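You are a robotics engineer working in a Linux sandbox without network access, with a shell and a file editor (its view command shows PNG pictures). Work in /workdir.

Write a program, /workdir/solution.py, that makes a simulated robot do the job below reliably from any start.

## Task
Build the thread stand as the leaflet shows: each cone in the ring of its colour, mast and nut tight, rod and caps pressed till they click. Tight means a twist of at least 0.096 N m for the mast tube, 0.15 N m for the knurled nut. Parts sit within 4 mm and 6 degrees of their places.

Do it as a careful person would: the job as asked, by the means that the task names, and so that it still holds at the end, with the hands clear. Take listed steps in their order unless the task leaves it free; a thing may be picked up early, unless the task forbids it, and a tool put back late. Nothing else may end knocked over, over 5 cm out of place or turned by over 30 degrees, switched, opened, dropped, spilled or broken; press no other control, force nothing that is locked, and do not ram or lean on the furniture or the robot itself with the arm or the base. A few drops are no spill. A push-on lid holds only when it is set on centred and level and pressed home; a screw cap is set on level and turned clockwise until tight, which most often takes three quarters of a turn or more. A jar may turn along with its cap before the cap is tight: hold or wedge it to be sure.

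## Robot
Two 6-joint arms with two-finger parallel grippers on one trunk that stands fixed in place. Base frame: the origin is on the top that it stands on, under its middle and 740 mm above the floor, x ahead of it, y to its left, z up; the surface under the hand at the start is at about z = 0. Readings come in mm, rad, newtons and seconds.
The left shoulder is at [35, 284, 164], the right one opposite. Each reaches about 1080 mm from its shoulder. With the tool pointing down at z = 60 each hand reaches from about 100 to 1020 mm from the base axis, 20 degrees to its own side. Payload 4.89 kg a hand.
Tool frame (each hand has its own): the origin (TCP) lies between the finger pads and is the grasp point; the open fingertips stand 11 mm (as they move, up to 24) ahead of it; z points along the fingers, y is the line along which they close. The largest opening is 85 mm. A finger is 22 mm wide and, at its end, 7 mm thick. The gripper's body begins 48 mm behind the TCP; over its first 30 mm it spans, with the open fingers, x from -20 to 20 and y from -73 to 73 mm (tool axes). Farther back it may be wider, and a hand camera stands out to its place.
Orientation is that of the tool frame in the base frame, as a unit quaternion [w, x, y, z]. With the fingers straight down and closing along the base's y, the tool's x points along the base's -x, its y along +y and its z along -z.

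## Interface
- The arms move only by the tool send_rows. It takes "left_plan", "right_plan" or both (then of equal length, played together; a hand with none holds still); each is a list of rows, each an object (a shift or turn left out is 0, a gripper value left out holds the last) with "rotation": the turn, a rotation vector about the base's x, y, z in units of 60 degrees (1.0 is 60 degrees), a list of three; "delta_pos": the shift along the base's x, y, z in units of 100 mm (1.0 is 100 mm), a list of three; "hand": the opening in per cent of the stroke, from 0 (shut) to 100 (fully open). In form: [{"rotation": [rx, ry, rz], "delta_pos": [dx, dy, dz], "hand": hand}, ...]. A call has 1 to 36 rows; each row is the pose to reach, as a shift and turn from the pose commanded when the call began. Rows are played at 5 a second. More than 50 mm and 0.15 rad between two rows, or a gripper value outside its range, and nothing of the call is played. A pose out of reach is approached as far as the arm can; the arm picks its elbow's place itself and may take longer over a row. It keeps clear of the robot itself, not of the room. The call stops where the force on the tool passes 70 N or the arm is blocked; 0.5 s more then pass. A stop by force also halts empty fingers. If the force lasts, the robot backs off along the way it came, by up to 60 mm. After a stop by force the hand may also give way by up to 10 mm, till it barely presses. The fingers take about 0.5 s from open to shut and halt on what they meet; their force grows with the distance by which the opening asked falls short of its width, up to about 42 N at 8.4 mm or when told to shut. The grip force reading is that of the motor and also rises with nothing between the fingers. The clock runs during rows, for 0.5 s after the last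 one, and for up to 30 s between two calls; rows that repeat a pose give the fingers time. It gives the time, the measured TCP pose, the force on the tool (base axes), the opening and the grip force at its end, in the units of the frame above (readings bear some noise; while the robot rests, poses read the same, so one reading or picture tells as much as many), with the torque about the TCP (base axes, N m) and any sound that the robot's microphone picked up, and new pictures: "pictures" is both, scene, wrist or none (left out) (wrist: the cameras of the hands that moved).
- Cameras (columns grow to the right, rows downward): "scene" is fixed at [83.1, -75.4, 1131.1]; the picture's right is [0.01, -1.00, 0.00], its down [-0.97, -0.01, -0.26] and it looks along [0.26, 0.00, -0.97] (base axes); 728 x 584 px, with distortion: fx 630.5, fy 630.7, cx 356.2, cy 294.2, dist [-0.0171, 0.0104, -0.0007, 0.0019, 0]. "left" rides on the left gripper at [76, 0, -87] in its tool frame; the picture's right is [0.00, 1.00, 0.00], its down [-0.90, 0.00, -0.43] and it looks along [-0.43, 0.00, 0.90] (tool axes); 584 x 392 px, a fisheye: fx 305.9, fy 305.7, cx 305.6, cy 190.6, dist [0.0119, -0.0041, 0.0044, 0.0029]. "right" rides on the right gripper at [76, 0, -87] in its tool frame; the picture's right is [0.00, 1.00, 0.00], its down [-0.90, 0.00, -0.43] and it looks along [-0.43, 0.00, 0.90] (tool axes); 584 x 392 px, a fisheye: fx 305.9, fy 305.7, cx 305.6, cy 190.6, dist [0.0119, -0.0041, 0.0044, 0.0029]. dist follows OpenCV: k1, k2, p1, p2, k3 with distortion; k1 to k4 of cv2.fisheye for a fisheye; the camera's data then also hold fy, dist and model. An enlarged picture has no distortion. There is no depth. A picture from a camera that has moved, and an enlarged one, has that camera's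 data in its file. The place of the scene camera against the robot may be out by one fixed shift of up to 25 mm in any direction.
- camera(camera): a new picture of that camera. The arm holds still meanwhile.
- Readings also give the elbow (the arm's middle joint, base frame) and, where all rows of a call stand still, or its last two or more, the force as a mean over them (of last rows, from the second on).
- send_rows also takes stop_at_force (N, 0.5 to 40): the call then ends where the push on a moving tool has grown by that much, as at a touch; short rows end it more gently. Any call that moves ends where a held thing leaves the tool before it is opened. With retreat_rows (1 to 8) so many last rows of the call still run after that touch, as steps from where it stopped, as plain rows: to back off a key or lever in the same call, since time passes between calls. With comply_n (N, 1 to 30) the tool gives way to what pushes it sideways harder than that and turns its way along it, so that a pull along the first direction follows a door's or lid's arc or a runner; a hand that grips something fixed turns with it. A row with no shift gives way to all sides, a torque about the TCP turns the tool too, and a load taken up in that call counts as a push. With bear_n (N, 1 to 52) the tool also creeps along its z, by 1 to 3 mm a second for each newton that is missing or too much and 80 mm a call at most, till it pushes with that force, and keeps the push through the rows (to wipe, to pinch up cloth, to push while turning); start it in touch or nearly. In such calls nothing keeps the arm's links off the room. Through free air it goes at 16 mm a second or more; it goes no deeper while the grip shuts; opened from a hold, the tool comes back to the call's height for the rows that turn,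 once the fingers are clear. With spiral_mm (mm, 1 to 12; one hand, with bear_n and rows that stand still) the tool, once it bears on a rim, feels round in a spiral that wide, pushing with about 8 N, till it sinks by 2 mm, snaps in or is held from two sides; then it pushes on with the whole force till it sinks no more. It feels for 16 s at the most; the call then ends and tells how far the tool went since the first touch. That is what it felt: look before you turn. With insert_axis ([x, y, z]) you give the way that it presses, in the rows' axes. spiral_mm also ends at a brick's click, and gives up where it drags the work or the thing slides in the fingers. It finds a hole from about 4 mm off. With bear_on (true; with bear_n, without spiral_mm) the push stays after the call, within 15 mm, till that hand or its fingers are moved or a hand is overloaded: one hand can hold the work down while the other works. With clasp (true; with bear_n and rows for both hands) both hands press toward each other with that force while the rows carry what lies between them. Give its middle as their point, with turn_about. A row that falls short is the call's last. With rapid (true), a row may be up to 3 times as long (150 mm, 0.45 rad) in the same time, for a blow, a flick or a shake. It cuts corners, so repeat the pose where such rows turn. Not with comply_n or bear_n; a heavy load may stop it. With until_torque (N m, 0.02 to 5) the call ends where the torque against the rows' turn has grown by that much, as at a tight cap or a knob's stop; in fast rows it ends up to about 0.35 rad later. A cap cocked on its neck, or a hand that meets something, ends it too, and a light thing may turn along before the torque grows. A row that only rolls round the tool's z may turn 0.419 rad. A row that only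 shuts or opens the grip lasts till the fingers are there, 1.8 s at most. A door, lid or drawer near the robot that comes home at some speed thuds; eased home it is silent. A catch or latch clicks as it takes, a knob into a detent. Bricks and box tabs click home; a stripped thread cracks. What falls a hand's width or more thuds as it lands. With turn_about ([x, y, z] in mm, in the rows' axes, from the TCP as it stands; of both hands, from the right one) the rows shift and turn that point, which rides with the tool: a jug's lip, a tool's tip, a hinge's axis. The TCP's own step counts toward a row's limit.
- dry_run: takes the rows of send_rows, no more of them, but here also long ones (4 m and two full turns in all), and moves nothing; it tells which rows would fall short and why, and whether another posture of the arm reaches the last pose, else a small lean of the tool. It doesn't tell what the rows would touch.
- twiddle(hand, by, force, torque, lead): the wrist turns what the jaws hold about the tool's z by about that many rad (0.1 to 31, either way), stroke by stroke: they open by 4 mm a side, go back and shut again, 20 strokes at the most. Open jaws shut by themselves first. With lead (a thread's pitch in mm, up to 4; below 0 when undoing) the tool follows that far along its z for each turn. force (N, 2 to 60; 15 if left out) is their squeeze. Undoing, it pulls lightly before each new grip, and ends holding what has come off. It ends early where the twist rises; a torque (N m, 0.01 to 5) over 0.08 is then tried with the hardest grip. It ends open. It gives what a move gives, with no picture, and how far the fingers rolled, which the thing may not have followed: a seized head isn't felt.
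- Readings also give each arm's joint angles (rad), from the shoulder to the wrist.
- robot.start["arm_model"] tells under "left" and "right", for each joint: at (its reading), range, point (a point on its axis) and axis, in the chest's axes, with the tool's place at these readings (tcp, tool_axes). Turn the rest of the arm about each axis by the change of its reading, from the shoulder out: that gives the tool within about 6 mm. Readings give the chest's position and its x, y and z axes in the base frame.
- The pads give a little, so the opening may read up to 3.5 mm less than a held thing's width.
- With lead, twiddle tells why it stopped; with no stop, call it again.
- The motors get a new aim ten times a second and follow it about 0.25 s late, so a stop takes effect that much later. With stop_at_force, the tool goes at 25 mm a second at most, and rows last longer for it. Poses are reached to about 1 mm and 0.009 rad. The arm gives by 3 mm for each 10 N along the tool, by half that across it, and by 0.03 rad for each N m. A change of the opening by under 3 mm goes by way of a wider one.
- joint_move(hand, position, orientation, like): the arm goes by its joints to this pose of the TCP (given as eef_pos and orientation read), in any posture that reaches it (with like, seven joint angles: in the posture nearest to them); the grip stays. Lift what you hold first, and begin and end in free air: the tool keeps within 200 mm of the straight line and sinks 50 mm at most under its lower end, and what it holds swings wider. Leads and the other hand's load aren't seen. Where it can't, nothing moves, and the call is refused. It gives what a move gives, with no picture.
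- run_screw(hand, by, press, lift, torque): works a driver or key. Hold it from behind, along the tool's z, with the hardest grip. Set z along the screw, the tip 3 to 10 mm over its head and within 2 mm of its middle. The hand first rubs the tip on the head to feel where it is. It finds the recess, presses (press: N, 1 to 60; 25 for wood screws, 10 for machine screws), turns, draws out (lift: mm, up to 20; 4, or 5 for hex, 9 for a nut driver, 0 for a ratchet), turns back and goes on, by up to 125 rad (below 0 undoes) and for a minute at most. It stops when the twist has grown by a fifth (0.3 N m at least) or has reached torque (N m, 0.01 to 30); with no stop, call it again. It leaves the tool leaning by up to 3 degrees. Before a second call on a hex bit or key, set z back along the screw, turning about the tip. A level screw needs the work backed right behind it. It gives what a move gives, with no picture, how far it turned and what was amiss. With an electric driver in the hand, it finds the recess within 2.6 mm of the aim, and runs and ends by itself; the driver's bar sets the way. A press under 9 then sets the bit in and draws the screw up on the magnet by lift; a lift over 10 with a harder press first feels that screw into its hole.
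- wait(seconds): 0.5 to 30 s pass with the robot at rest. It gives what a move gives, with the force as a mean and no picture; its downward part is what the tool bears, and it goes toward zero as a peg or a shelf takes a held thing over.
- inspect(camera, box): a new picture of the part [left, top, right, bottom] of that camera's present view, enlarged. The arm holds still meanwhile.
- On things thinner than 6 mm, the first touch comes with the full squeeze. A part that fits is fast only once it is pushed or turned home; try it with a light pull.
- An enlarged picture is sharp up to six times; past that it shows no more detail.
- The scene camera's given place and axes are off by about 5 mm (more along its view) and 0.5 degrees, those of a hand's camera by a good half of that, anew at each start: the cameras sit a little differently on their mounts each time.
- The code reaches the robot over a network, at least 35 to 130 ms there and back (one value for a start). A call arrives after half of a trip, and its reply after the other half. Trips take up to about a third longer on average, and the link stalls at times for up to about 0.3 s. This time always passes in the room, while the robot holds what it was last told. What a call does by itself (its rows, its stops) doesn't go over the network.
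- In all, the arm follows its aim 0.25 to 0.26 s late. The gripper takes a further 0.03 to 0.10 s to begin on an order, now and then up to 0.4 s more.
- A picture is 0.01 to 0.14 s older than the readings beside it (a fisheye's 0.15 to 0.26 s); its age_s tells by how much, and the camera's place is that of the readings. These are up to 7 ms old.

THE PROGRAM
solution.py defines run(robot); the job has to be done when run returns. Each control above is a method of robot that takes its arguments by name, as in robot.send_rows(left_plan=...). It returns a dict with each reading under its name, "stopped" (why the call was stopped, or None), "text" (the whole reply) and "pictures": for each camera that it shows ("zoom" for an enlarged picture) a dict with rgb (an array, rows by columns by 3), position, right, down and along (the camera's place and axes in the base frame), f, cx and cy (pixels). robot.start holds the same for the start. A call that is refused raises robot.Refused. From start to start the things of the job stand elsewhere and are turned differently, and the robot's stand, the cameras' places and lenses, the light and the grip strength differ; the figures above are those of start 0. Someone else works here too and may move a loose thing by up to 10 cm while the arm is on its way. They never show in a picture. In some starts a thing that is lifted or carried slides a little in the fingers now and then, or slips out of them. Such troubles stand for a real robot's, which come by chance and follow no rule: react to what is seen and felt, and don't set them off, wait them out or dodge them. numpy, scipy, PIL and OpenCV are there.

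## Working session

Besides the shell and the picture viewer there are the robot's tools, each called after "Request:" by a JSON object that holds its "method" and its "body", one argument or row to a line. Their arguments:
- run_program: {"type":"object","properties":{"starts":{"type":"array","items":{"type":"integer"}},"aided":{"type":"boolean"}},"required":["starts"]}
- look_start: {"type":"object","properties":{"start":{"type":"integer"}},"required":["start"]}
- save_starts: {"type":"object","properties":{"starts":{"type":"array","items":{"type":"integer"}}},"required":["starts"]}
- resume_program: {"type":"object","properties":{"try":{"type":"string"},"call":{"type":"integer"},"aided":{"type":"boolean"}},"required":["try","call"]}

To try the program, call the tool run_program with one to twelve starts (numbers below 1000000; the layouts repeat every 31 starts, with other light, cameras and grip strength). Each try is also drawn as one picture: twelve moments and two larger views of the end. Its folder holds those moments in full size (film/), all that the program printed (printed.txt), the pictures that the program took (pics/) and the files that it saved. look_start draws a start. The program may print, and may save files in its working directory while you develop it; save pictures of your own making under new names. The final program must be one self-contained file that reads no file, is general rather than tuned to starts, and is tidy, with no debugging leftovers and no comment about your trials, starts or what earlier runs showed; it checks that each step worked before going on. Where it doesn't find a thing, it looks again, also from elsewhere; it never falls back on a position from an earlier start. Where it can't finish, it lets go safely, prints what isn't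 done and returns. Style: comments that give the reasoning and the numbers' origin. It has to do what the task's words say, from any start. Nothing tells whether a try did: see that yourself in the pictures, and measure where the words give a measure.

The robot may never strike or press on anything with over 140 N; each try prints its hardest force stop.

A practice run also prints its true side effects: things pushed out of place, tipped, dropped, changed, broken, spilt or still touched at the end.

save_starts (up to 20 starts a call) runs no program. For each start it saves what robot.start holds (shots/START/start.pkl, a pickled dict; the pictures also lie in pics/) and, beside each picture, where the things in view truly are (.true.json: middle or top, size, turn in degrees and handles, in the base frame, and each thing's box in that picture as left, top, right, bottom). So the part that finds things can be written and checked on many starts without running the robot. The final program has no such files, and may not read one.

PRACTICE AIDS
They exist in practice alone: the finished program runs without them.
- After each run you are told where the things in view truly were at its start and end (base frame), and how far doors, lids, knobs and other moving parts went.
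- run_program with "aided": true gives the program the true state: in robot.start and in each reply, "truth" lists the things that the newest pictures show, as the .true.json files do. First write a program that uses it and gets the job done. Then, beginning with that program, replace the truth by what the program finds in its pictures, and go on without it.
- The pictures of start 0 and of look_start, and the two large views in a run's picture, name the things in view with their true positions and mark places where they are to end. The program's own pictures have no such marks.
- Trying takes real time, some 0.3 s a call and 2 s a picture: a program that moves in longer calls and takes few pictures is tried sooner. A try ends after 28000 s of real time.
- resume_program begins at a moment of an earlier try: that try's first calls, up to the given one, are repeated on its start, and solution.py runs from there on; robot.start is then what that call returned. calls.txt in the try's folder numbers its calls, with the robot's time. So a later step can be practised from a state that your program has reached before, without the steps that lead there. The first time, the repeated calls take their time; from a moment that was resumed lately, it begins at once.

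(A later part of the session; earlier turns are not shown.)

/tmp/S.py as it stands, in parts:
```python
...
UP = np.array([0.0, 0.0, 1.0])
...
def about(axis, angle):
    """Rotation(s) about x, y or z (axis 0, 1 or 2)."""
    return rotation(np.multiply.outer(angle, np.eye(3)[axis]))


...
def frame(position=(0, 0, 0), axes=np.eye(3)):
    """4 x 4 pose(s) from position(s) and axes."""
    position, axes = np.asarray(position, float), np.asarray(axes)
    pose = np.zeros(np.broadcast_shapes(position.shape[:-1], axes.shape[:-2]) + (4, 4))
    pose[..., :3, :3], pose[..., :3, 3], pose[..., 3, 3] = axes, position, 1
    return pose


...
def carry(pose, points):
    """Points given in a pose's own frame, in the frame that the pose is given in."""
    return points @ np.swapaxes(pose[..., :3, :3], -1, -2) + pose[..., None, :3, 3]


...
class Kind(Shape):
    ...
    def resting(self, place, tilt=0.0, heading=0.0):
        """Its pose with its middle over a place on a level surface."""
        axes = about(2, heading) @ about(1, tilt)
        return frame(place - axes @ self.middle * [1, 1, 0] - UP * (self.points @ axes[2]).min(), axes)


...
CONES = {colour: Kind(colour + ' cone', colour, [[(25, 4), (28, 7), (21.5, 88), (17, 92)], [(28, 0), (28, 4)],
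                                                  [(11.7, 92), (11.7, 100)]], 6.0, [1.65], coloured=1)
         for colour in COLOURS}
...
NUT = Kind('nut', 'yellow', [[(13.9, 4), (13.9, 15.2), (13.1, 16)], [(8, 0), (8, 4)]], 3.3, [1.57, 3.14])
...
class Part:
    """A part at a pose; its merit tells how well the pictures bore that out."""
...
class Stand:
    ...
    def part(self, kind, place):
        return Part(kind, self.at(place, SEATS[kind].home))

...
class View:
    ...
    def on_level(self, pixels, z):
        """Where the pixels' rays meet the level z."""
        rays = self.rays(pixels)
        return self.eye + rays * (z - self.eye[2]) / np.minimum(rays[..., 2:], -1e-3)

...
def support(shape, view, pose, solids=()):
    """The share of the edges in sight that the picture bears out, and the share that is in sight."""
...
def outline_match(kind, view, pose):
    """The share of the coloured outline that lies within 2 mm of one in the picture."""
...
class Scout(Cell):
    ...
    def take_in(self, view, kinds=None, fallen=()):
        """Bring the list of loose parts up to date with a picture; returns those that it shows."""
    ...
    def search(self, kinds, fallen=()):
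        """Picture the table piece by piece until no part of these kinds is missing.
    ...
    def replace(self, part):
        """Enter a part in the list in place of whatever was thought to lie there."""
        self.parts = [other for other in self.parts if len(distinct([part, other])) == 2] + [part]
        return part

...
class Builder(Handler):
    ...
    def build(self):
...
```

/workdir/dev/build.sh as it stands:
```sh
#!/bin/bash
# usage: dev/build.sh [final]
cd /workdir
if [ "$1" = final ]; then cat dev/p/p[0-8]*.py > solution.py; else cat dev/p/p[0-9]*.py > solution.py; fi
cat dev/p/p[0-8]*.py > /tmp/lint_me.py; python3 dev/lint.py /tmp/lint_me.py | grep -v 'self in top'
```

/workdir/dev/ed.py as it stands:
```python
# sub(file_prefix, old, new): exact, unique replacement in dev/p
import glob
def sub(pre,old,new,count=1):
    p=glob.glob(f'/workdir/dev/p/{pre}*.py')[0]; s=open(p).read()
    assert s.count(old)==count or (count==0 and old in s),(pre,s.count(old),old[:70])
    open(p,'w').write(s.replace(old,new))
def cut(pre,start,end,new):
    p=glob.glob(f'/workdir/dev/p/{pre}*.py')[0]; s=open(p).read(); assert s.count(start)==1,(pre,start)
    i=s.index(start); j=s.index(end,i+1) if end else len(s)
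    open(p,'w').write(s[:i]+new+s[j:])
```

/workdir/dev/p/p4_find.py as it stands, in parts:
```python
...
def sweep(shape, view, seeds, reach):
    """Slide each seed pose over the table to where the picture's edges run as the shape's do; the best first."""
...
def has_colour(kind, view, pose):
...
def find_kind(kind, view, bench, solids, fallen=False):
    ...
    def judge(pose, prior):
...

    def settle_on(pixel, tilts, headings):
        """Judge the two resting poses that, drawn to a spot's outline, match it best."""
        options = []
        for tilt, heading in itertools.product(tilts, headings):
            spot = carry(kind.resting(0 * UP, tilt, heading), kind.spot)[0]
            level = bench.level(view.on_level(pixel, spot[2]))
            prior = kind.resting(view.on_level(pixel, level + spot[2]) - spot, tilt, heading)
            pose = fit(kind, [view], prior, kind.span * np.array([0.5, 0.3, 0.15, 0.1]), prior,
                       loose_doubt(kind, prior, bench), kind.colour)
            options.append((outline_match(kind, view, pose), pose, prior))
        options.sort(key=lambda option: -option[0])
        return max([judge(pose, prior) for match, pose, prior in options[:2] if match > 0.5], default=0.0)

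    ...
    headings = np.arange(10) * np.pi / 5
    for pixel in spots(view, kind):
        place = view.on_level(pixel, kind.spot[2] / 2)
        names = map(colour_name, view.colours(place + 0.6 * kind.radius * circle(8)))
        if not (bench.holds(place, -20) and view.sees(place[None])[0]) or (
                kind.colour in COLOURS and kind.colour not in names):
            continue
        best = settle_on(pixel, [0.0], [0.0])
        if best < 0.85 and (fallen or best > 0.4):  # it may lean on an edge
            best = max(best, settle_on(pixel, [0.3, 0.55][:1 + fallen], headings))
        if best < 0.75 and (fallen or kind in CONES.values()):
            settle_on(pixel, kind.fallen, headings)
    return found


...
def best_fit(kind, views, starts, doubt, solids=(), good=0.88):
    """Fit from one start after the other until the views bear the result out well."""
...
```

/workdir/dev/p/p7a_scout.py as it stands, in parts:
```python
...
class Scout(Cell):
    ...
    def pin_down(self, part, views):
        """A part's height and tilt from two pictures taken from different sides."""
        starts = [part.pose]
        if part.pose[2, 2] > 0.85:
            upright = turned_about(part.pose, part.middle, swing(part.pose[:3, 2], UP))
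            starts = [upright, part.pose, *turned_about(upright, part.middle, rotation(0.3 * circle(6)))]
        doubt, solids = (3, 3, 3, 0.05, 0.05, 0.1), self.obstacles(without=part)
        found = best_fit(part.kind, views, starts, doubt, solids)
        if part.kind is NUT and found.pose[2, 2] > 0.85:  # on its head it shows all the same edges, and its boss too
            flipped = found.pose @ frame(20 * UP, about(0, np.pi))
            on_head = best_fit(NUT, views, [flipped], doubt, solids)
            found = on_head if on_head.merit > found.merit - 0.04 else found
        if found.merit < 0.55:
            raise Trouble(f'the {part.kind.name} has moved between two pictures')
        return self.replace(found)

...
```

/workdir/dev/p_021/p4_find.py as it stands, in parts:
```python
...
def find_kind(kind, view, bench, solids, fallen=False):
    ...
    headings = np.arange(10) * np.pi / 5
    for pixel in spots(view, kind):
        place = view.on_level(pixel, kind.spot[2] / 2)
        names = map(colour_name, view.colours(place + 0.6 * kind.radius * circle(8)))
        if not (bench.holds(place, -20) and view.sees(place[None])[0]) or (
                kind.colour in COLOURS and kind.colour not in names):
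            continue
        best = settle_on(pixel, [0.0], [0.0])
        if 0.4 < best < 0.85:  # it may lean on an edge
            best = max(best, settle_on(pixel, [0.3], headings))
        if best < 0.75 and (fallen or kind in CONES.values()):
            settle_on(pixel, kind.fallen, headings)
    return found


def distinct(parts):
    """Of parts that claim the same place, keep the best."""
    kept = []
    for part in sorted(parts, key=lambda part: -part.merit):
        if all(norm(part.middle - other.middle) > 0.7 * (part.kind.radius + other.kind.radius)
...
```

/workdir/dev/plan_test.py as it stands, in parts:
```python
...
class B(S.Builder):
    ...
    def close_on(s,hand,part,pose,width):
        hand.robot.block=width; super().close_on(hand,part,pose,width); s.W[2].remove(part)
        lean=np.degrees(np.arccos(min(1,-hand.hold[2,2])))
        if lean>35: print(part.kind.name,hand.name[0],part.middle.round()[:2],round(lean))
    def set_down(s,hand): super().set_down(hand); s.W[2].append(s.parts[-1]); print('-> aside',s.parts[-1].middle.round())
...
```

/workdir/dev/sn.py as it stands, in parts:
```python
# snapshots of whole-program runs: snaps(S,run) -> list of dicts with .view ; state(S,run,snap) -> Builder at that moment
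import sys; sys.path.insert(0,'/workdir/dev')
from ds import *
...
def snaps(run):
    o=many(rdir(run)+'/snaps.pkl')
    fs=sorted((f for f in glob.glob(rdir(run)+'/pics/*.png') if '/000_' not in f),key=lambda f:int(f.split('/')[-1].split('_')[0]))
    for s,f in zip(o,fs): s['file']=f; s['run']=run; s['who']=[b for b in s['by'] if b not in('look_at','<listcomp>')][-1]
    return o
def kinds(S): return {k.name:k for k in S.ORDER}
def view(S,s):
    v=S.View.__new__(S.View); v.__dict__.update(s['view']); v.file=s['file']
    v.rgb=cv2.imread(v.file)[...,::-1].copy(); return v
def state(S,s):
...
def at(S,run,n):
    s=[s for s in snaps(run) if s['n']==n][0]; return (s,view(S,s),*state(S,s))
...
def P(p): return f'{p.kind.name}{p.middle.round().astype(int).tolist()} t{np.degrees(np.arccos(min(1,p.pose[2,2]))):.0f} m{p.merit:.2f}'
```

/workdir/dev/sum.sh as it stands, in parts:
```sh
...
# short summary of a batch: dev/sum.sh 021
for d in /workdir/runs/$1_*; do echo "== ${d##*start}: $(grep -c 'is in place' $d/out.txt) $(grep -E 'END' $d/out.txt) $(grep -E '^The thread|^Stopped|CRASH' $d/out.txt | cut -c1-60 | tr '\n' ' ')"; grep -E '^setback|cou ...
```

```bash
cd /workdir/dev; export OMP_NUM_THREADS=1 OPENBLAS_NUM_THREADS=1; python3 - <<'EOF'
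import sys; sys.path.insert(0,'/workdir/dev')
from ed import *
sub('p7a','''            on_head = best_fit(NUT, views, [flipped], doubt, solids)
            found = on_head if on_head.merit > found.merit - 0.04 else found''','''            found = max(found, best_fit(NUT, views, [flipped], doubt, solids), key=lambda option: option.merit)''')
from sn import *
S=build(); K=kinds(S)
s,v,b,h=at(S,'021_49',644)
print([(t['centre'],t['tilt']) for t in s['truth'] if 'holder' in t['name']], v.eye)
cf=S.close_fit
def f(kind,views,pose,prior,*a,**k):
    r=cf(kind,views,pose,prior,*a,**k); print('   ',P(S.Part(kind,prior)),P(S.Part(kind,pose,S.outline_match(kind,v,pose))),P(S.Part(kind,r,S.support(kind,v,r)[0])),S.has_colour(kind,v,r)); return r
S.close_fit=f
b.take_in(v,[S.HOLDER],[S.HOLDER])
EOF
grep -E "holder\[22" /workdir/runs/021_start49/out.txt | grep -oE "^\[[0-9]+|pin_down|holder\[22[^;]*" | tr '\n' ' ' | cut -c1-700
```

```text
[([331.0, 98.0, 47.0], 0), ([323.0, 1.0, 47.0], 0), ([213.0, -328.0, 25.0], 20), ([419.0, -5.0, 47.0], 0)] [ 227.64 -329.84  284.02]
    holder[228, -329, 27] t0 m1.00 holder[224, -329, 26] t8 m0.74 holder[224, -329, 26] t9 m0.50 True
    holder[228, -332, 32] t17 m1.00 holder[221, -331, 32] t13 m0.77 holder[221, -332, 33] t13 m0.57 True
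    holder[224, -327, 35] t32 m1.00 holder[217, -327, 33] t6 m0.76 holder[217, -327, 32] t5 m0.56 True
    holder[228, -329, 27] t180 m1.00 holder[221, -327, 21] t171 m0.76 holder[221, -329, 26] t174 m0.61 True
    holder[228, -329, 27] t180 m1.00 holder[220, -328, 20] t177 m0.75 holder[223, -329, 25] t175 m0.63 True
    holder[137, -409, 19] t100 m1.00 holder[120, -401, 16] t101 m0.71 holder[121, -401, 16] t99 m0.52 True
[99 holder[223, -329, 19] t6 m0.62  [596 holder[220, -330, 21] t20 m0.79  [644 holder[223, -329, 25] t175 m0.56  [652 holder[223, -329, 26] t175 m0.61  [662 holder[222, -329, 26] t176 m0.57  
```

```bash
cd /workdir/dev; export OMP_NUM_THREADS=1 OPENBLAS_NUM_THREADS=1; cp p/p4_find.py /tmp/p4_before.py; python3 - <<'EOF'
import sys; sys.path.insert(0,'/workdir/dev')
from ed import *
sub('p4','''        if best < 0.85 and (fallen or best > 0.4):  # it may lean on an edge
            best = max(best, settle_on(pixel, [0.3, 0.55][:1 + fallen], headings))
        if best < 0.75 and (fallen or kind in CONES.values()):
            settle_on(pixel, kind.fallen, headings)
''','''        if 0.4 < best < 0.85:  # it may lean on an edge
            best = max(best, settle_on(pixel, [0.3], headings))
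        if best < 0.75 and (fallen or kind in CONES.values()):
            best = max(best, settle_on(pixel, kind.fallen, headings))
        if 0.4 < best < 0.75 and fallen:  # shadows have spoilt its outline: go by all its edges
            spins = frame(axes=about(2, np.arange(0, kind.period or 0.1, 0.16)))
            seeds = [resting_at(pixel, tilt, heading) @ spin for tilt in (0.2, 0.4, *kind.fallen)
                     for heading in np.arange(16) * np.pi / 8 for spin in spins]
            for pose in sweep(kind, view, seeds, 15)[:4]:
                judge(pose, pose)
''')
sub('p4','''    def settle_on(pixel, tilts, headings):''','''    def resting_at(pixel, tilt, heading):
        spot = carry(kind.resting(0 * UP, tilt, heading), kind.spot)[0]
        level = bench.level(view.on_level(pixel, spot[2]))
        return kind.resting(view.on_level(pixel, level + spot[2]) - spot, tilt, heading)

    def settle_on(pixel, tilts, headings):''')
sub('p4','''            spot = carry(kind.resting(0 * UP, tilt, heading), kind.spot)[0]
            level = bench.level(view.on_level(pixel, spot[2]))
            prior = kind.resting(view.on_level(pixel, level + spot[2]) - spot, tilt, heading)
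''','''            prior = resting_at(pixel, tilt, heading)
''')
EOF
cat > /tmp/t6.py <<'EOF'
import sys,re,time; sys.path.insert(0,'/workdir/dev')
from sn import *
S=build(); K=kinds(S)
for run in sorted(glob.glob('/workdir/runs/021_start*')):
    txt=open(run+'/out.txt').read().split('\n')
    for s in snaps(run):
        if s['who']!='look_again': continue
        i=[k for k,l in enumerate(txt) if l.startswith(f"[{s['n']} ") and 'take_in' in l][0]
        k=[re.search(r'plan_grasp (.*) (left|right)',l) for l in txt[:i] if 'plan_grasp' in l and 'None' not in l][-1].group(1)
        ms=[float(m) for m in re.findall(k+r'\[[^;]* m([\d.]+)',txt[i])]
        if max(ms,default=0)>.72: continue
        b,h=state(S,s); t0=time.time(); r=b.take_in(view(S,s),[K[k]],[K[k]])
        print(run[-2:],s['n'],k,ms,'->',[P(p) for p in r],round(time.time()-t0))
EOF
python3 /tmp/t6.py; cut -c1-330 /tmp/pt1.txt
```

```text
38 301 pad [] -> [] 1
39 268 pad [0.64] -> ['pad[425, 228, 14] t1 m0.64'] 1
39 727 red cone [0.65] -> ['red cone[459, 524, 21] t97 m0.65'] 0
41 596 purple cone [0.72] -> ['purple cone[120, 41, 19] t95 m0.72'] 0
41 657 yellow cone [0.7] -> ['yellow cone[272, 325, 20] t94 m0.70'] 0
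43 126 pad [0.57] -> [] 1
43 135 pad [0.55] -> [] 1
43 143 pad [0.61] -> [] 1
43 155 pad [0.59] -> [] 1
43 245 pad [0.59] -> [] 1
43 304 pad [0.6, 0.44] -> ['pad[536, 97, 28] t108 m0.44'] 2
43 314 pad [0.49] -> [] 1
43 364 pad [] -> [] 1
49 532 holder [] -> ['holder[214, -328, 30] t19 m0.74'] 3
49 603 holder [0.7] -> ['holder[326, -381, 27] t100 m0.70'] 1
49 644 holder [0.56] -> ['holder[214, -328, 30] t19 m0.74'] 3
49 652 holder [0.61] -> ['holder[215, -328, 31] t20 m0.69'] 3
49 662 holder [0.57] -> ['holder[215, -328, 30] t20 m0.72'] 3
49 672 holder [] -> ['holder[215, -328, 31] t21 m0.70'] 3
49 887 red cone [0.68] -> ['red cone[575, 395, 21] t96 m0.68'] 0
58 586 yellow cone [0.66] -> ['yellow cone[334, 331, 23] t96 m0.69'] 1
58 792 cap [] -> [] 1
58 799 rod [] -> [] 2
59 217 pad [0.58, 0.46] -> ['pad[111, 246, 6] t0 m0.58'] 1
59 226 pad [0.56] -> [] 1
59 234 pad [0.64, 0.59] -> ['pad[112, 247, 6] t0 m0.64'] 1
59 247 pad [0.62] -> [] 1
59 395 pad [0.57] -> [] 1
59 428 pad [] -> [] 1
59 712 holder [0.62] -> ['holder[337, -38, 32] t2 m0.62'] 2
59 759 holder [0.67] -> ['holder[337, -39, 27] t1 m0.67'] 4
62 418 holder [0.67] -> ['holder[524, -491, 23] t12 m0.67'] 2
62 635 cap [] -> [] 1
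62 1399 teal cone [] -> [] 1
4 left 0 sim 774 cpu 49 -> aside [277. 220.  57.]; holder r [ 139. -525.] 45; -> aside [457. 340.   7.]
7 left 0 sim 736 cpu 40 pad l [ 32. 284.] 45; base hidden 0.07 cap
24 left 0 sim 727 cpu 37 
27 left 0 sim 798 cpu 71 holder r [ 138. -530.] 45; teal cone r [334. 331.] 90; base hidden 0.0 teal cone; base hidden 0.1 teal cone; cap r [ 149. -345.] 45; base hidden 0.07 cap; base hidden 0.01 cap; cap r [ 177. -392.] 45; -> aside [157. -20.   7.]
Traceback (most recent call last):
  File "/workdir/dev/plan_test.py", line 63, in <module>
    try: b.build(); b.withdraw()
         ~~~~~~~^^
  File "/tmp/S.py", line 2125, in build
    except Trouble as trouble:
  File "/tmp/S.py", line 2103, in persist
  File "/tmp/S.py", line 2066, in add
    if self.under_way is None:
            ^^^^^^^^^^^^^^^^^^
  File "/tmp/S.py", line 2041, in grip_on_pin
    rings = carry(self.stand.pose, RINGS)
  File "/workdir/dev/plan_test.py", line 39, in close_on
    hand.robot.block=width; super().close_on(hand,part,pose,width); s.W[2].remove(part)
                                                                    ~~~~~~~~~~~~~^^^^^^
ValueError: list.remove(x): x not in list
```

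```bash
cd /workdir/dev; export OMP_NUM_THREADS=1 OPENBLAS_NUM_THREADS=1; python3 - <<'EOF'
import sys; sys.path.insert(0,'/workdir/dev')
from ed import *
sub('p7a','''        if found.merit < 0.55:
''','''        if found.merit < 0.55:
            self.lost_at = part.middle
''')
s=open('plan_test.py').read()
s=s.replace("s.W[2].remove(part)","part in s.W[2] and s.W[2].remove(part)").replace("if lean>35:","if lean>35 or (lean>8 and part.kind is S.MAST):")
open('plan_test.py','w').write(s)
EOF
./build.sh; (python3 plan_test.py 28 8 5 0 > /tmp/pt1.txt 2>&1 &) ; sleep 3; python3 plan_test.py 10 18 12 29 > /tmp/pt2.txt 2>&1; sleep 45; cut -c1-400 /tmp/pt1.txt /tmp/pt2.txt
```

```text
long lines: []
28 left 0 sim 768 cpu 42 mast r [ 417. -215.] 15; cap l [109.   2.] 45; base hidden 0.06 cap; base hidden 0.01 cap
8 left 0 sim 783 cpu 36 -> aside [397. 360.  57.]; purple cone l [458. 523.] 60
5 left 0 sim 803 cpu 46 yellow cone l [465. 144.] 90; -> aside [428. 589.  56.]; -> aside [427. 590.   7.]
0 left 0 sim 764 cpu 56 pad l [176. 349.] 45; purple cone l [134. 179.] 75; -> aside [336. 140.  61.]
10 left 0 sim 790 cpu 77 teal cone l [273. 325.] 90; -> aside [397. 222.  64.]; red cone r [121.  41.] 90; base hidden 0.0 red cone; -> aside [337. 130.  15.]
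18 left 0 sim 794 cpu 51 -> aside [457. 420.  57.]; holder r [ 213. -328.] 45; purple cone l [574. 395.] 75; -> aside [457. 510.  53.]
12 left 0 sim 777 cpu 34 -> aside [427. 270.  57.]; pad l [215. 332.] 45
29 left 0 sim 764 cpu 41 -> aside [467. 540.  49.]; pad l [186. 407.] 45
```

Request:
{"method": "run_program", "body": {
  "starts": [67,72,86,90,93,47,48,60,40,50,51,52],
  "aided": true
}}

```text
start 67: the program ran to its end; ended at 1350 s after 923 calls; force stops 0; side effects: none; picture: runs/023_start67/film.png
truly, at the start (base frame, mm): thread stand base middle [393.0, 58.0, 71.0], turned -83.0 degrees; felt pad middle [275.0, 242.0, 14.0], turned 14.0 degrees; cone holder middle [333.0, -434.0, 19.0], turned 124.0 degrees; thread cone middle [400.0, 328.0, 58.0], turned 96.0 degrees; felt pad middle [161.0, 259.0, 6.0], turned -52.0 degrees; cone holder middle [223.0, -267.0, 27.0], turned -110.0 degrees; thread cone middle [465.0, 144.0, 39.0], turned -16.0 degrees; felt pad middle [213.0, 510.0, 12.0], turned 150.0 degrees; cone holder middle [604.0, -210.0, 19.0], turned 87.0 degrees; thread cone middle [591.0, 441.0, 50.0], turned -87.0 degrees; felt pad middle [231.0, 366.0, 14.0], turned -87.0 degrees; cone holder middle [570.0, -330.0, 19.0], turned -177.0 degrees; thread cone middle [357.0, 470.0, 58.0], turned 92.0 degrees; thread guide middle [447.0, -138.0, 16.0], turned 90.0 degrees; spool cap middle [209.0, 3.0, 9.0], turned -84.0 degrees; spool cap middle [427.0, -431.0, 9.0], turned 170.0 degrees
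truly, at the end (base frame, mm): thread stand base middle [393.0, 58.0, 71.0], turned -83.0 degrees; felt pad middle [339.0, 100.0, 22.0], turned -5.0 degrees; thread cone middle [435.0, 110.0, 78.0], turned 97.0 degrees; felt pad middle [350.0, 5.0, 22.0], turned -73.0 degrees; thread cone middle [446.0, 17.0, 78.0], turned -56.0 degrees; felt pad middle [446.0, 17.0, 22.0], turned 57.0 degrees; cone holder middle [447.0, 17.0, 47.0], turned 112.0 degrees; thread cone middle [340.0, 98.0, 78.0], turned -122.0 degrees; felt pad middle [435.0, 112.0, 22.0], turned -82.0 degrees; thread cone middle [351.0, 5.0, 78.0], turned -17.0 degrees; thread guide middle [447.0, -138.0, 16.0], turned 90.0 degrees; spool cap middle [351.0, 5.0, 138.0], turned -77.0 degrees; spool cap middle [446.0, 16.0, 138.0], turned -137.0 degrees; spool cap middle [435.0, 112.0, 138.0], turned 59.0 degrees; spool cap middle [339.0, 100.0, 138.0], turned -86.0 degrees; mast tube middle [393.0, 58.0, 91.0], turned 120.0 degrees

start 72: the program ran to its end; ended at 1500 s after 995 calls; force stops 0; side effects: none; picture: runs/023_start72/film.png
truly, at the start (base frame, mm): thread stand base middle [427.0, -160.0, 71.0], turned -91.0 degrees; felt pad middle [278.0, 123.0, 14.0], turned -8.0 degrees; cone holder middle [350.0, -679.0, 19.0], turned 13.0 degrees; thread cone middle [380.0, 25.0, 58.0], turned -172.0 degrees; felt pad middle [265.0, -104.0, 6.0], turned 112.0 degrees; cone holder middle [147.0, -282.0, 19.0], turned -178.0 degrees; thread cone middle [325.0, 351.0, 50.0], turned -163.0 degrees; felt pad middle [381.0, 129.0, 14.0], turned -152.0 degrees; cone holder middle [540.0, -676.0, 19.0], turned 176.0 degrees; thread cone middle [273.0, 325.0, 23.0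], turned 23.0 degrees; felt pad middle [563.0, 168.0, 6.0], turned -158.0 degrees; cone holder middle [289.0, -216.0, 19.0], turned -16.0 degrees; thread cone middle [121.0, 41.0, 23.0], turned 84.0 degrees; thread guide middle [384.0, -355.0, 16.0], turned -76.0 degrees; spool cap middle [182.0, -222.0, 9.0], turned -175.0 degrees; spool cap middle [416.0, -571.0, 17.0], turned -146.0 degrees
truly, at the end (base frame, mm): thread stand base middle [427.0, -160.0, 71.0], turned -91.0 degrees; felt pad middle [474.0, -209.0, 22.0], turned -25.0 degrees; thread cone middle [475.0, -110.0, 78.0], turned 167.0 degrees; felt pad middle [379.0, -110.0, 22.0], turned 124.0 degrees; cone holder middle [380.0, -111.0, 47.0], turned -164.0 degrees; thread cone middle [472.0, -210.0, 78.0], turned 148.0 degrees; felt pad middle [475.0, -113.0, 22.0], turned 162.0 degrees; cone holder middle [475.0, -112.0, 47.0], turned -124.0 degrees; thread cone middle [379.0, -111.0, 78.0], turned -67.0 degrees; felt pad middle [377.0, -207.0, 22.0], turned 153.0 degrees; cone holder middle [378.0, -207.0, 47.0], turned -15.0 degrees; thread cone middle [379.0, -208.0, 78.0], turned 37.0 degrees; thread guide middle [427.0, -160.0, 245.0], turned -90.0 degrees; spool cap middle [377.0, -207.0, 138.0], turned 168.0 degrees; spool cap middle [473.0, -209.0, 138.0], turned -90.0 degrees; spool cap middle [380.0, -111.0, 138.0], turned 10.0 degrees

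start 86: the program ran to its end; ended at 1439 s after 1019 calls; force stops 0; side effects: none; picture: runs/023_start86/film.png
truly, at the start (base frame, mm): thread stand base middle [347.0, -63.0, 71.0], turned -89.0 degrees; felt pad middle [80.0, 136.0, 6.0], turned 1.0 degrees; cone holder middle [395.0, -275.0, 27.0], turned 20.0 degrees; thread cone middle [485.0, 226.0, 58.0], turned -134.0 degrees; felt pad middle [178.0, -6.0, 6.0], turned 107.0 degrees; cone holder middle [191.0, -88.0, 19.0], turned 107.0 degrees; thread cone middle [598.0, 286.0, 50.0], turned 59.0 degrees; felt pad middle [181.0, 125.0, 6.0], turned 101.0 degrees; cone holder middle [299.0, -401.0, 27.0], turned 138.0 degrees; thread cone middle [339.0, 434.0, 50.0], turned -5.0 degrees; felt pad middle [456.0, 383.0, 11.0], turned -18.0 degrees; cone holder middle [86.0, -535.0, 19.0], turned -118.0 degrees; thread cone middle [424.0, 108.0, 58.0], turned -60.0 degrees; thread guide middle [234.0, -253.0, 16.0], turned 36.0 degrees; spool cap middle [419.0, -391.0, 17.0], turned -80.0 degrees; spool cap middle [380.0, -599.0, 9.0], turned -133.0 degrees
truly, at the end (base frame, mm): thread stand base middle [347.0, -63.0, 71.0], turned -88.0 degrees; felt pad middle [393.0, -15.0, 22.0], turned 4.0 degrees; cone holder middle [396.0, -110.0, 47.0], turned 32.0 degrees; thread cone middle [395.0, -15.0, 78.0], turned -116.0 degrees; felt pad middle [301.0, -113.0, 22.0], turned 89.0 degrees; cone holder middle [300.0, -112.0, 47.0], turned 91.0 degrees; thread cone middle [396.0, -109.0, 78.0], turned 15.0 degrees; felt pad middle [297.0, -16.0, 22.0], turned 98.0 degrees; cone holder middle [394.0, -14.0, 47.0], turned -162.0 degrees; thread cone middle [298.0, -17.0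, 78.0], turned -81.0 degrees; felt pad middle [396.0, -110.0, 22.0], turned -107.0 degrees; thread cone middle [300.0, -112.0, 78.0], turned -75.0 degrees; thread guide middle [346.0, -64.0, 245.0], turned 91.0 degrees; spool cap middle [396.0, -110.0, 138.0], turned -32.0 degrees; spool cap middle [298.0, -17.0, 138.0], turned -42.0 degrees; spool cap middle [300.0, -113.0, 138.0], turned 73.0 degrees

start 90: the program ran to its end; ended at 1720 s after 1262 calls; force stops 0; side effects: none; picture: runs/023_start90/film.png
truly, at the start (base frame, mm): thread stand base middle [268.0, 190.0, 71.0], turned -90.0 degrees; felt pad middle [356.0, 698.0, 6.0], turned -25.0 degrees; cone holder middle [422.0, 150.0, 19.0], turned 52.0 degrees; thread cone middle [299.0, 446.0, 58.0], turned 155.0 degrees; felt pad middle [355.0, 363.0, 14.0], turned 21.0 degrees; cone holder middle [203.0, -177.0, 27.0], turned -1.0 degrees; thread cone middle [188.0, 538.0, 58.0], turned -124.0 degrees; felt pad middle [204.0, 443.0, 14.0], turned -2.0 degrees; cone holder middle [365.0, -116.0, 27.0], turned -90.0 degrees; thread cone middle [233.0, 638.0, 54.0], turned -110.0 degrees; felt pad middle [113.0, 247.0, 6.0], turned 3.0 degrees; cone holder middle [450.0, -285.0, 19.0], turned -87.0 degrees; thread cone middle [425.0, 277.0, 50.0], turned 19.0 degrees; thread guide middle [383.0, -7.0, 16.0], turned 92.0 degrees; spool cap middle [93.0, -134.0, 9.0], turned 103.0 degrees; spool cap middle [274.0, -287.0, 9.0], turned -158.0 degrees
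truly, at the end (base frame, mm): thread stand base middle [268.0, 189.0, 71.0], turned -90.0 degrees; felt pad middle [220.0, 236.0, 22.0], turned -99.0 degrees; cone holder middle [316.0, 142.0, 47.0], turned 31.0 degrees; thread cone middle [316.0, 237.0, 78.0], turned 138.0 degrees; felt pad middle [315.0, 238.0, 22.0], turned 8.0 degrees; cone holder middle [220.0, 141.0, 47.0], turned 14.0 degrees; thread cone middle [317.0, 142.0, 78.0], turned 129.0 degrees; felt pad middle [316.0, 142.0, 22.0], turned -51.0 degrees; cone holder middle [220.0, 237.0, 47.0], turned -45.0 degrees; thread cone middle [221.0, 238.0, 78.0], turned 163.0 degrees; felt pad middle [221.0, 141.0, 22.0], turned 6.0 degrees; thread cone middle [221.0, 143.0, 78.0], turned 20.0 degrees; thread guide middle [268.0, 190.0, 245.0], turned 89.0 degrees; spool cap middle [221.0, 141.0, 138.0], turned 82.0 degrees; spool cap middle [317.0, 142.0, 138.0], turned -128.0 degrees; spool cap middle [220.0, 237.0, 138.0], turned -95.0 degrees

start 93: the program ran to its end; ended at 1421 s after 995 calls; force stops 0; side effects: none; picture: runs/023_start93/film.png
truly, at the start (base frame, mm): thread stand base middle [367.0, -70.0, 71.0], turned -90.0 degrees; felt pad middle [509.0, 398.0, 6.0], turned 0.0 degrees; cone holder middle [525.0, -490.0, 24.0], turned -9.0 degrees; thread cone middle [134.0, 179.0, 23.0], turned 58.0 degrees; felt pad middle [374.0, 84.0, 14.0], turned -16.0 degrees; cone holder middle [156.0, -302.0, 19.0], turned 66.0 degrees; thread cone middle [472.0, 142.0, 58.0], turned 77.0 degrees; felt pad middle [382.0, 423.0, 6.0], turned -98.0 degrees; cone holder middle [395.0, -410.0, 27.0], turned -30.0 degrees; thread cone middle [347.0, 234.0, 58.0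], turned 60.0 degrees; felt pad middle [175.0, 349.0, 6.0], turned -121.0 degrees; cone holder middle [308.0, -303.0, 27.0], turned 83.0 degrees; thread cone middle [647.0, 213.0, 50.0], turned 88.0 degrees; thread guide middle [135.0, -163.0, 8.0], turned -74.0 degrees; spool cap middle [223.0, -51.0, 9.0], turned -23.0 degrees; spool cap middle [480.0, -572.0, 9.0], turned 60.0 degrees
truly, at the end (base frame, mm): thread stand base middle [367.0, -70.0, 71.0], turned -90.0 degrees; felt pad middle [320.0, -22.0, 22.0], turned -64.0 degrees; cone holder middle [415.0, -21.0, 47.0], turned 45.0 degrees; thread cone middle [416.0, -21.0, 78.0], turned -115.0 degrees; felt pad middle [416.0, -22.0, 22.0], turned -34.0 degrees; thread cone middle [415.0, -118.0, 78.0], turned 50.0 degrees; felt pad middle [319.0, -118.0, 22.0], turned 170.0 degrees; thread cone middle [320.0, -22.0, 78.0], turned 30.0 degrees; felt pad middle [415.0, -119.0, 22.0], turned -123.0 degrees; cone holder middle [319.0, -118.0, 47.0], turned 105.0 degrees; thread cone middle [319.0, -118.0, 78.0], turned 45.0 degrees; thread guide middle [135.0, -163.0, 8.0], turned -74.0 degrees; spool cap middle [319.0, -22.0, 138.0], turned -11.0 degrees; spool cap middle [415.0, -22.0, 138.0], turned 152.0 degrees; spool cap middle [415.0, -118.0, 138.0], turned -29.0 degrees; mast tube middle [367.0, -70.0, 91.0], turned 145.0 degrees

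start 47: the program ran to its end; ended at 1648 s after 1045 calls; force stops 0; side effects: none; picture: runs/023_start47/film.png
truly, at the start (base frame, mm): thread stand base middle [400.0, 123.0, 71.0], turned -101.0 degrees; felt pad middle [222.0, 414.0, 14.0], turned -107.0 degrees; cone holder middle [253.0, -23.0, 27.0], turned 99.0 degrees; thread cone middle [310.0, 444.0, 58.0], turned -159.0 degrees; felt pad middle [607.0, 426.0, 6.0], turned 115.0 degrees; cone holder middle [277.0, -129.0, 27.0], turned 126.0 degrees; thread cone middle [176.0, 497.0, 50.0], turned 74.0 degrees; felt pad middle [380.0, 568.0, 13.0], turned 83.0 degrees; cone holder middle [147.0, 44.0, 19.0], turned -48.0 degrees; thread cone middle [565.0, 593.0, 50.0], turned -162.0 degrees; felt pad middle [319.0, 279.0, 14.0], turned -16.0 degrees; cone holder middle [684.0, -162.0, 19.0], turned -108.0 degrees; thread cone middle [442.0, 286.0, 58.0], turned -10.0 degrees; thread guide middle [447.0, -88.0, 16.0], turned 90.0 degrees; spool cap middle [349.0, -402.0, 9.0], turned -17.0 degrees; spool cap middle [163.0, -332.0, 9.0], turned 134.0 degrees
truly, at the end (base frame, mm): thread stand base middle [400.0, 122.0, 71.0], turned -101.0 degrees; felt pad middle [438.0, 66.0, 22.0], turned -166.0 degrees; cone holder middle [344.0, 84.0, 47.0], turned 109.0 degrees; thread cone middle [457.0, 161.0, 78.0], turned 169.0 degrees; felt pad middle [456.0, 161.0, 22.0], turned 93.0 degrees; cone holder middle [456.0, 161.0, 47.0], turned 138.0 degrees; thread cone middle [438.0, 67.0, 78.0], turned -25.0 degrees; felt pad middle [344.0, 84.0, 22.0], turned -45.0 degrees; cone holder middle [438.0, 66.0, 47.0], turned 19.0 degrees; thread cone middle [362.0,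 179.0, 78.0], turned 146.0 degrees; felt pad middle [362.0, 179.0, 22.0], turned -26.0 degrees; thread cone middle [344.0, 85.0, 78.0], turned -58.0 degrees; thread guide middle [400.0, 123.0, 245.0], turned 79.0 degrees; spool cap middle [362.0, 178.0, 138.0], turned 61.0 degrees; spool cap middle [456.0, 160.0, 138.0], turned 78.0 degrees; spool cap middle [344.0, 84.0, 138.0], turned 154.0 degrees

start 48: the program ran to its end; ended at 1447 s after 996 calls; force stops 0; side effects: none; picture: runs/023_start48/film.png
truly, at the start (base frame, mm): thread stand base middle [383.0, 131.0, 71.0], turned -145.0 degrees; felt pad middle [334.0, 410.0, 14.0], turned -122.0 degrees; cone holder middle [347.0, -49.0, 27.0], turned 90.0 degrees; thread cone middle [418.0, 511.0, 58.0], turned -178.0 degrees; felt pad middle [332.0, 501.0, 14.0], turned 52.0 degrees; cone holder middle [361.0, -276.0, 27.0], turned 74.0 degrees; thread cone middle [567.0, 404.0, 50.0], turned -47.0 degrees; felt pad middle [240.0, 549.0, 14.0], turned 131.0 degrees; cone holder middle [133.0, -289.0, 19.0], turned 51.0 degrees; thread cone middle [157.0, 269.0, 50.0], turned 170.0 degrees; felt pad middle [240.0, 437.0, 14.0], turned 63.0 degrees; cone holder middle [564.0, -167.0, 19.0], turned 51.0 degrees; thread cone middle [581.0, 592.0, 50.0], turned -180.0 degrees; thread guide middle [447.0, -88.0, 16.0], turned 90.0 degrees; spool cap middle [246.0, -209.0, 17.0], turned -144.0 degrees; spool cap middle [106.0, 30.0, 9.0], turned 123.0 degrees
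truly, at the end (base frame, mm): thread stand base middle [383.0, 131.0, 71.0], turned -145.0 degrees; felt pad middle [395.0, 198.0, 22.0], turned -163.0 degrees; cone holder middle [372.0, 64.0, 47.0], turned 95.0 degrees; thread cone middle [452.0, 121.0, 78.0], turned 124.0 degrees; felt pad middle [317.0, 142.0, 22.0], turned 2.0 degrees; cone holder middle [316.0, 142.0, 47.0], turned 110.0 degrees; thread cone middle [373.0, 63.0, 78.0], turned -88.0 degrees; felt pad middle [372.0, 63.0, 22.0], turned 29.0 degrees; cone holder middle [395.0, 198.0, 47.0], turned -9.0 degrees; thread cone middle [395.0, 198.0, 78.0], turned -171.0 degrees; felt pad middle [450.0, 120.0, 22.0], turned 0.0 degrees; cone holder middle [450.0, 120.0, 47.0], turned 66.0 degrees; thread cone middle [315.0, 142.0, 78.0], turned 154.0 degrees; thread guide middle [383.0, 132.0, 245.0], turned 127.0 degrees; spool cap middle [450.0, 120.0, 138.0], turned -123.0 degrees; spool cap middle [372.0, 64.0, 138.0], turned 145.0 degrees

start 60: the program ran to its end; ended at 1347 s after 978 calls; force stops 0; side effects: none; picture: runs/023_start60/film.png
truly, at the start (base frame, mm): thread stand base middle [331.0, 38.0, 71.0], turned -93.0 degrees; felt pad middle [186.0, 407.0, 14.0], turned 130.0 degrees; cone holder middle [481.0, -455.0, 19.0], turned -120.0 degrees; thread cone middle [600.0, 321.0, 50.0], turned 173.0 degrees; felt pad middle [160.0, 134.0, 6.0], turned 96.0 degrees; cone holder middle [225.0, -179.0, 27.0], turned 152.0 degrees; thread cone middle [415.0, 320.0, 58.0], turned 90.0 degrees; felt pad middle [403.0, 416.0, 14.0], turned -124.0 degrees; cone holder middle [64.0, -218.0, 19.0], turned 179.0 degrees; thread cone middle [257.0, 196.0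, 58.0], turned -73.0 degrees; felt pad middle [211.0, 289.0, 14.0], turned 7.0 degrees; cone holder middle [210.0, -404.0, 27.0], turned 54.0 degrees; thread cone middle [115.0, 240.0, 50.0], turned -84.0 degrees; thread guide middle [397.0, -188.0, 16.0], turned 90.0 degrees; spool cap middle [296.0, -163.0, 17.0], turned 1.0 degrees; spool cap middle [372.0, -315.0, 17.0], turned 2.0 degrees
truly, at the end (base frame, mm): thread stand base middle [331.0, 38.0, 71.0], turned -93.0 degrees; felt pad middle [380.0, 85.0, 22.0], turned 104.0 degrees; thread cone middle [381.0, 84.0, 78.0], turned 143.0 degrees; felt pad middle [285.0, 89.0, 22.0], turned 112.0 degrees; cone holder middle [280.0, -8.0, 47.0], turned 163.0 degrees; thread cone middle [377.0, -12.0, 78.0], turned 41.0 degrees; felt pad middle [377.0, -12.0, 22.0], turned 171.0 degrees; cone holder middle [285.0, 88.0, 47.0], turned 123.0 degrees; thread cone middle [286.0, 88.0, 78.0], turned -77.0 degrees; felt pad middle [280.0, -7.0, 22.0], turned -37.0 degrees; thread cone middle [281.0, -7.0, 78.0], turned -54.0 degrees; thread guide middle [397.0, -188.0, 16.0], turned 90.0 degrees; spool cap middle [281.0, -7.0, 138.0], turned 12.0 degrees; spool cap middle [377.0, -12.0, 138.0], turned 44.0 degrees; spool cap middle [285.0, 89.0, 138.0], turned 53.0 degrees; spool cap middle [381.0, 84.0, 138.0], turned -128.0 degrees

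start 40: the program ran to its end; ended at 1420 s after 941 calls; force stops 0; side effects: none; picture: runs/023_start40/film.png
truly, at the start (base frame, mm): thread stand base middle [284.0, -74.0, 71.0], turned 78.0 degrees; felt pad middle [265.0, 196.0, 14.0], turned 15.0 degrees; cone holder middle [368.0, -546.0, 19.0], turned 160.0 degrees; thread cone middle [259.0, 89.0, 58.0], turned -141.0 degrees; felt pad middle [576.0, 380.0, 6.0], turned -142.0 degrees; cone holder middle [195.0, -422.0, 19.0], turned 132.0 degrees; thread cone middle [615.0, 207.0, 50.0], turned -56.0 degrees; felt pad middle [428.0, 93.0, 14.0], turned 149.0 degrees; cone holder middle [581.0, -428.0, 19.0], turned -65.0 degrees; thread cone middle [140.0, 282.0, 50.0], turned 176.0 degrees; felt pad middle [320.0, 448.0, 6.0], turned 22.0 degrees; cone holder middle [395.0, -463.0, 27.0], turned -29.0 degrees; thread cone middle [462.0, 203.0, 58.0], turned -73.0 degrees; thread guide middle [119.0, -281.0, 8.0], turned -80.0 degrees; spool cap middle [139.0, -504.0, 9.0], turned -151.0 degrees; spool cap middle [412.0, -385.0, 17.0], turned 19.0 degrees
truly, at the end (base frame, mm): thread stand base middle [284.0, -74.0, 71.0], turned 78.0 degrees; felt pad middle [247.0, -18.0, 22.0], turned -15.0 degrees; cone holder middle [248.0, -18.0, 47.0], turned -117.0 degrees; thread cone middle [228.0, -111.0, 78.0], turned -136.0 degrees; felt pad middle [322.0, -132.0, 22.0], turned 165.0 degrees; cone holder middle [322.0, -132.0, 47.0], turned 168.0 degrees; thread cone middle [248.0, -19.0, 78.0], turned -125.0 degrees; felt pad middle [342.0, -38.0, 22.0], turned 149.0 degrees; cone holder middle [341.0, -38.0, 47.0], turned -12.0 degrees; thread cone middle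 [321.0, -132.0, 78.0], turned 178.0 degrees; felt pad middle [227.0, -112.0, 22.0], turned 70.0 degrees; cone holder middle [227.0, -112.0, 47.0], turned 34.0 degrees; thread cone middle [341.0, -39.0, 78.0], turned -71.0 degrees; thread guide middle [285.0, -74.0, 245.0], turned -104.0 degrees; spool cap middle [341.0, -38.0, 138.0], turned -43.0 degrees; spool cap middle [247.0, -17.0, 138.0], turned 68.0 degrees

start 50: the program ran to its end; ended at 1331 s after 938 calls; force stops 0; side effects: none; picture: runs/023_start50/film.png
truly, at the start (base frame, mm): thread stand base middle [267.0, -67.0, 71.0], turned -161.0 degrees; felt pad middle [485.0, 321.0, 14.0], turned -154.0 degrees; cone holder middle [343.0, -301.0, 27.0], turned -101.0 degrees; thread cone middle [430.0, 464.0, 50.0], turned -164.0 degrees; felt pad middle [347.0, 123.0, 14.0], turned 30.0 degrees; cone holder middle [279.0, -491.0, 27.0], turned 178.0 degrees; thread cone middle [493.0, 219.0, 58.0], turned -35.0 degrees; felt pad middle [140.0, 160.0, 6.0], turned -167.0 degrees; cone holder middle [278.0, -395.0, 27.0], turned -28.0 degrees; thread cone middle [346.0, 450.0, 50.0], turned 87.0 degrees; felt pad middle [215.0, 274.0, 12.0], turned -128.0 degrees; cone holder middle [336.0, -607.0, 19.0], turned -144.0 degrees; thread cone middle [465.0, 122.0, 58.0], turned 90.0 degrees; thread guide middle [447.0, -288.0, 16.0], turned 90.0 degrees; spool cap middle [491.0, -82.0, 9.0], turned -86.0 degrees; spool cap middle [201.0, -358.0, 9.0], turned 156.0 degrees
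truly, at the end (base frame, mm): thread stand base middle [266.0, -68.0, 71.0], turned -161.0 degrees; felt pad middle [327.0, -98.0, 22.0], turned 166.0 degrees; thread cone middle [328.0, -98.0, 78.0], turned 125.0 degrees; felt pad middle [205.0, -38.0, 22.0], turned 36.0 degrees; cone holder middle [327.0, -98.0, 47.0], turned -161.0 degrees; thread cone middle [237.0, -128.0, 78.0], turned 2.0 degrees; felt pad middle [297.0, -7.0, 22.0], turned 167.0 degrees; thread cone middle [297.0, -7.0, 78.0], turned -1.0 degrees; felt pad middle [237.0, -129.0, 22.0], turned -150.0 degrees; thread cone middle [205.0, -38.0, 78.0], turned 91.0 degrees; thread guide middle [266.0, -68.0, 245.0], turned 98.0 degrees; spool cap middle [296.0, -7.0, 138.0], turned -67.0 degrees; spool cap middle [237.0, -129.0, 138.0], turned -156.0 degrees; spool cap middle [327.0, -98.0, 138.0], turned -68.0 degrees; spool cap middle [205.0, -38.0, 138.0], turned -164.0 degrees; mast tube middle [266.0, -68.0, 91.0], turned 146.0 degrees

start 51: the program ran to its end; ended at 1383 s after 965 calls; force stops 0; side effects: none; picture: runs/023_start51/film.png
truly, at the start (base frame, mm): thread stand base middle [368.0, -176.0, 71.0], turned -91.0 degrees; felt pad middle [160.0, 174.0, 6.0], turned 63.0 degrees; cone holder middle [174.0, -148.0, 19.0], turned 49.0 degrees; thread cone middle [374.0, 60.0, 58.0], turned -130.0 degrees; felt pad middle [161.0, -27.0, 6.0], turned 151.0 degrees; cone holder middle [382.0, -662.0, 19.0], turned 142.0 degrees; thread cone middle [439.0, 347.0, 50.0], turned -85.0 degrees; felt pad middle [452.0, 189.0, 14.0], turned 97.0 degrees; cone holder middle [243.0, -603.0, 27.0], turned 6.0 degrees; thread cone middle [612.0, 219.0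, 50.0], turned -86.0 degrees; felt pad middle [483.0, -33.0, 12.0], turned 12.0 degrees; cone holder middle [326.0, -584.0, 27.0], turned 140.0 degrees; thread cone middle [460.0, 87.0, 58.0], turned -87.0 degrees; thread guide middle [447.0, -388.0, 16.0], turned 90.0 degrees; spool cap middle [142.0, -542.0, 9.0], turned -103.0 degrees; spool cap middle [108.0, -225.0, 9.0], turned -141.0 degrees
truly, at the end (base frame, mm): thread stand base middle [367.0, -176.0, 71.0], turned -91.0 degrees; felt pad middle [415.0, -224.0, 22.0], turned 49.0 degrees; cone holder middle [318.0, -223.0, 47.0], turned 14.0 degrees; thread cone middle [415.0, -128.0, 78.0], turned -145.0 degrees; felt pad middle [320.0, -127.0, 22.0], turned 103.0 degrees; thread cone middle [414.0, -224.0, 78.0], turned -148.0 degrees; felt pad middle [319.0, -223.0, 22.0], turned 96.0 degrees; thread cone middle [321.0, -126.0, 78.0], turned -128.0 degrees; felt pad middle [417.0, -129.0, 22.0], turned 2.0 degrees; cone holder middle [414.0, -225.0, 47.0], turned -151.0 degrees; thread cone middle [318.0, -222.0, 78.0], turned -122.0 degrees; thread guide middle [367.0, -176.0, 245.0], turned 90.0 degrees; spool cap middle [415.0, -224.0, 138.0], turned 2.0 degrees; spool cap middle [320.0, -127.0, 138.0], turned -141.0 degrees; spool cap middle [319.0, -223.0, 138.0], turned 6.0 degrees; spool cap middle [416.0, -128.0, 138.0], turned 18.0 degrees

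start 52: the program ran to its end; ended at 1606 s after 1074 calls; force stops 0; side effects: none; picture: runs/023_start52/film.png
truly, at the start (base frame, mm): thread stand base middle [392.0, -171.0, 71.0], turned -87.0 degrees; felt pad middle [299.0, 135.0, 14.0], turned 70.0 degrees; cone holder middle [141.0, -574.0, 19.0], turned 148.0 degrees; thread cone middle [664.0, 105.0, 50.0], turned -112.0 degrees; felt pad middle [410.0, 315.0, 6.0], turned 89.0 degrees; cone holder middle [267.0, -583.0, 27.0], turned 70.0 degrees; thread cone middle [340.0, 1.0, 58.0], turned 128.0 degrees; felt pad middle [481.0, 90.0, 14.0], turned -75.0 degrees; cone holder middle [622.0, -484.0, 19.0], turned 18.0 degrees; thread cone middle [462.0, 196.0, 58.0], turned 31.0 degrees; felt pad middle [73.0, 161.0, 6.0], turned -128.0 degrees; cone holder middle [616.0, -642.0, 19.0], turned -61.0 degrees; thread cone middle [212.0, -198.0, 50.0], turned 143.0 degrees; thread guide middle [357.0, -371.0, 16.0], turned -91.0 degrees; spool cap middle [380.0, -696.0, 9.0], turned -102.0 degrees; spool cap middle [405.0, -489.0, 17.0], turned -30.0 degrees
truly, at the end (base frame, mm): thread stand base middle [392.0, -171.0, 71.0], turned -87.0 degrees; felt pad middle [342.0, -125.0, 22.0], turned 61.0 degrees; cone holder middle [341.0, -125.0, 47.0], turned -89.0 degrees; thread cone middle [437.0, -121.0, 78.0], turned -133.0 degrees; felt pad middle [347.0, -222.0, 22.0], turned 20.0 degrees; thread cone middle [442.0, -215.0, 78.0], turned 99.0 degrees; felt pad middle [437.0, -121.0, 22.0], turned -87.0 degrees; thread cone middle [342.0, -126.0, 78.0], turned 9.0 degrees; felt pad middle [442.0, -216.0, 22.0], turned -121.0 degrees; cone holder middle [437.0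, -121.0, 47.0], turned -12.0 degrees; thread cone middle [347.0, -221.0, 78.0], turned 132.0 degrees; thread guide middle [392.0, -170.0, 245.0], turned 4.0 degrees; spool cap middle [437.0, -120.0, 138.0], turned -39.0 degrees; spool cap middle [443.0, -216.0, 138.0], turned 5.0 degrees; spool cap middle [342.0, -126.0, 138.0], turned 4.0 degrees; spool cap middle [347.0, -221.0, 138.0], turned 158.0 degrees
```

```bash
cd /workdir; for s in 67 72 86 90 93 47 48 60 40 50 51 52; do echo "== $s: $(grep -E 'setback|Stopped|built|CRASH|could not|Error' runs/023_start$s/out.txt | sed 's/setback: //' | uniq -c | sed -E 's/^ +//; s/^1 //' | cut -c1-110 | tr '\n' ';')"; done
```

```text
== 67: 7 the rod is no longer where it was;no hand can get at the rod;the rod is no longer where it was;Stopped: nine attempts failed. Not in place: rod, guide, nut;
== 72: The thread stand is built.;
== 86: the fingers shut to 48 mm, not on the pad;2 the fingers met something on their way to the cap;The thread stand is built.;
== 90: the mast does not go on its pin;the right hand cannot get at the pad;the rod is no longer where it was;The thread stand is built.;
== 93: the rod is no longer where it was;the rod is not on its pin;the rod is no longer where it was;no hand can get at the rod;2 the rod is no longer where it was;no hand can get at the rod;2 the rod is no longer where it was;Stopped: nine attempts failed. Not in place: rod, guide, nut;
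== 47: 2 no hand can get at the pad;The thread stand is built.;
== 48: the rod is no longer where it was;no hand can get at the rod;The thread stand is built.;
== 60: the fingers shut to 32 mm, not on the holder;the rod slipped out of the fingers;the rod is not on its pin;the left hand cannot get at the rod;5 no hand can get at the rod;the rod is no longer where it was;Stopped: nine attempts failed. Not in place: rod, guide, nut;
== 40: the yellow cone has moved between two pictures;the fingers met something on their way to the cap;The thread stand is built.;
== 50: the fingers shut to 48 mm, not on the pad;the pad is no longer where it was;Stopped: the guide's eyelets are not over the spindles. Not in place: guide;
== 51: the pad is no longer where it was;The thread stand is built.;
== 52: the fingers shut to 10 mm, not on the cap;the cap is no longer where it was;The thread stand is built.;
```

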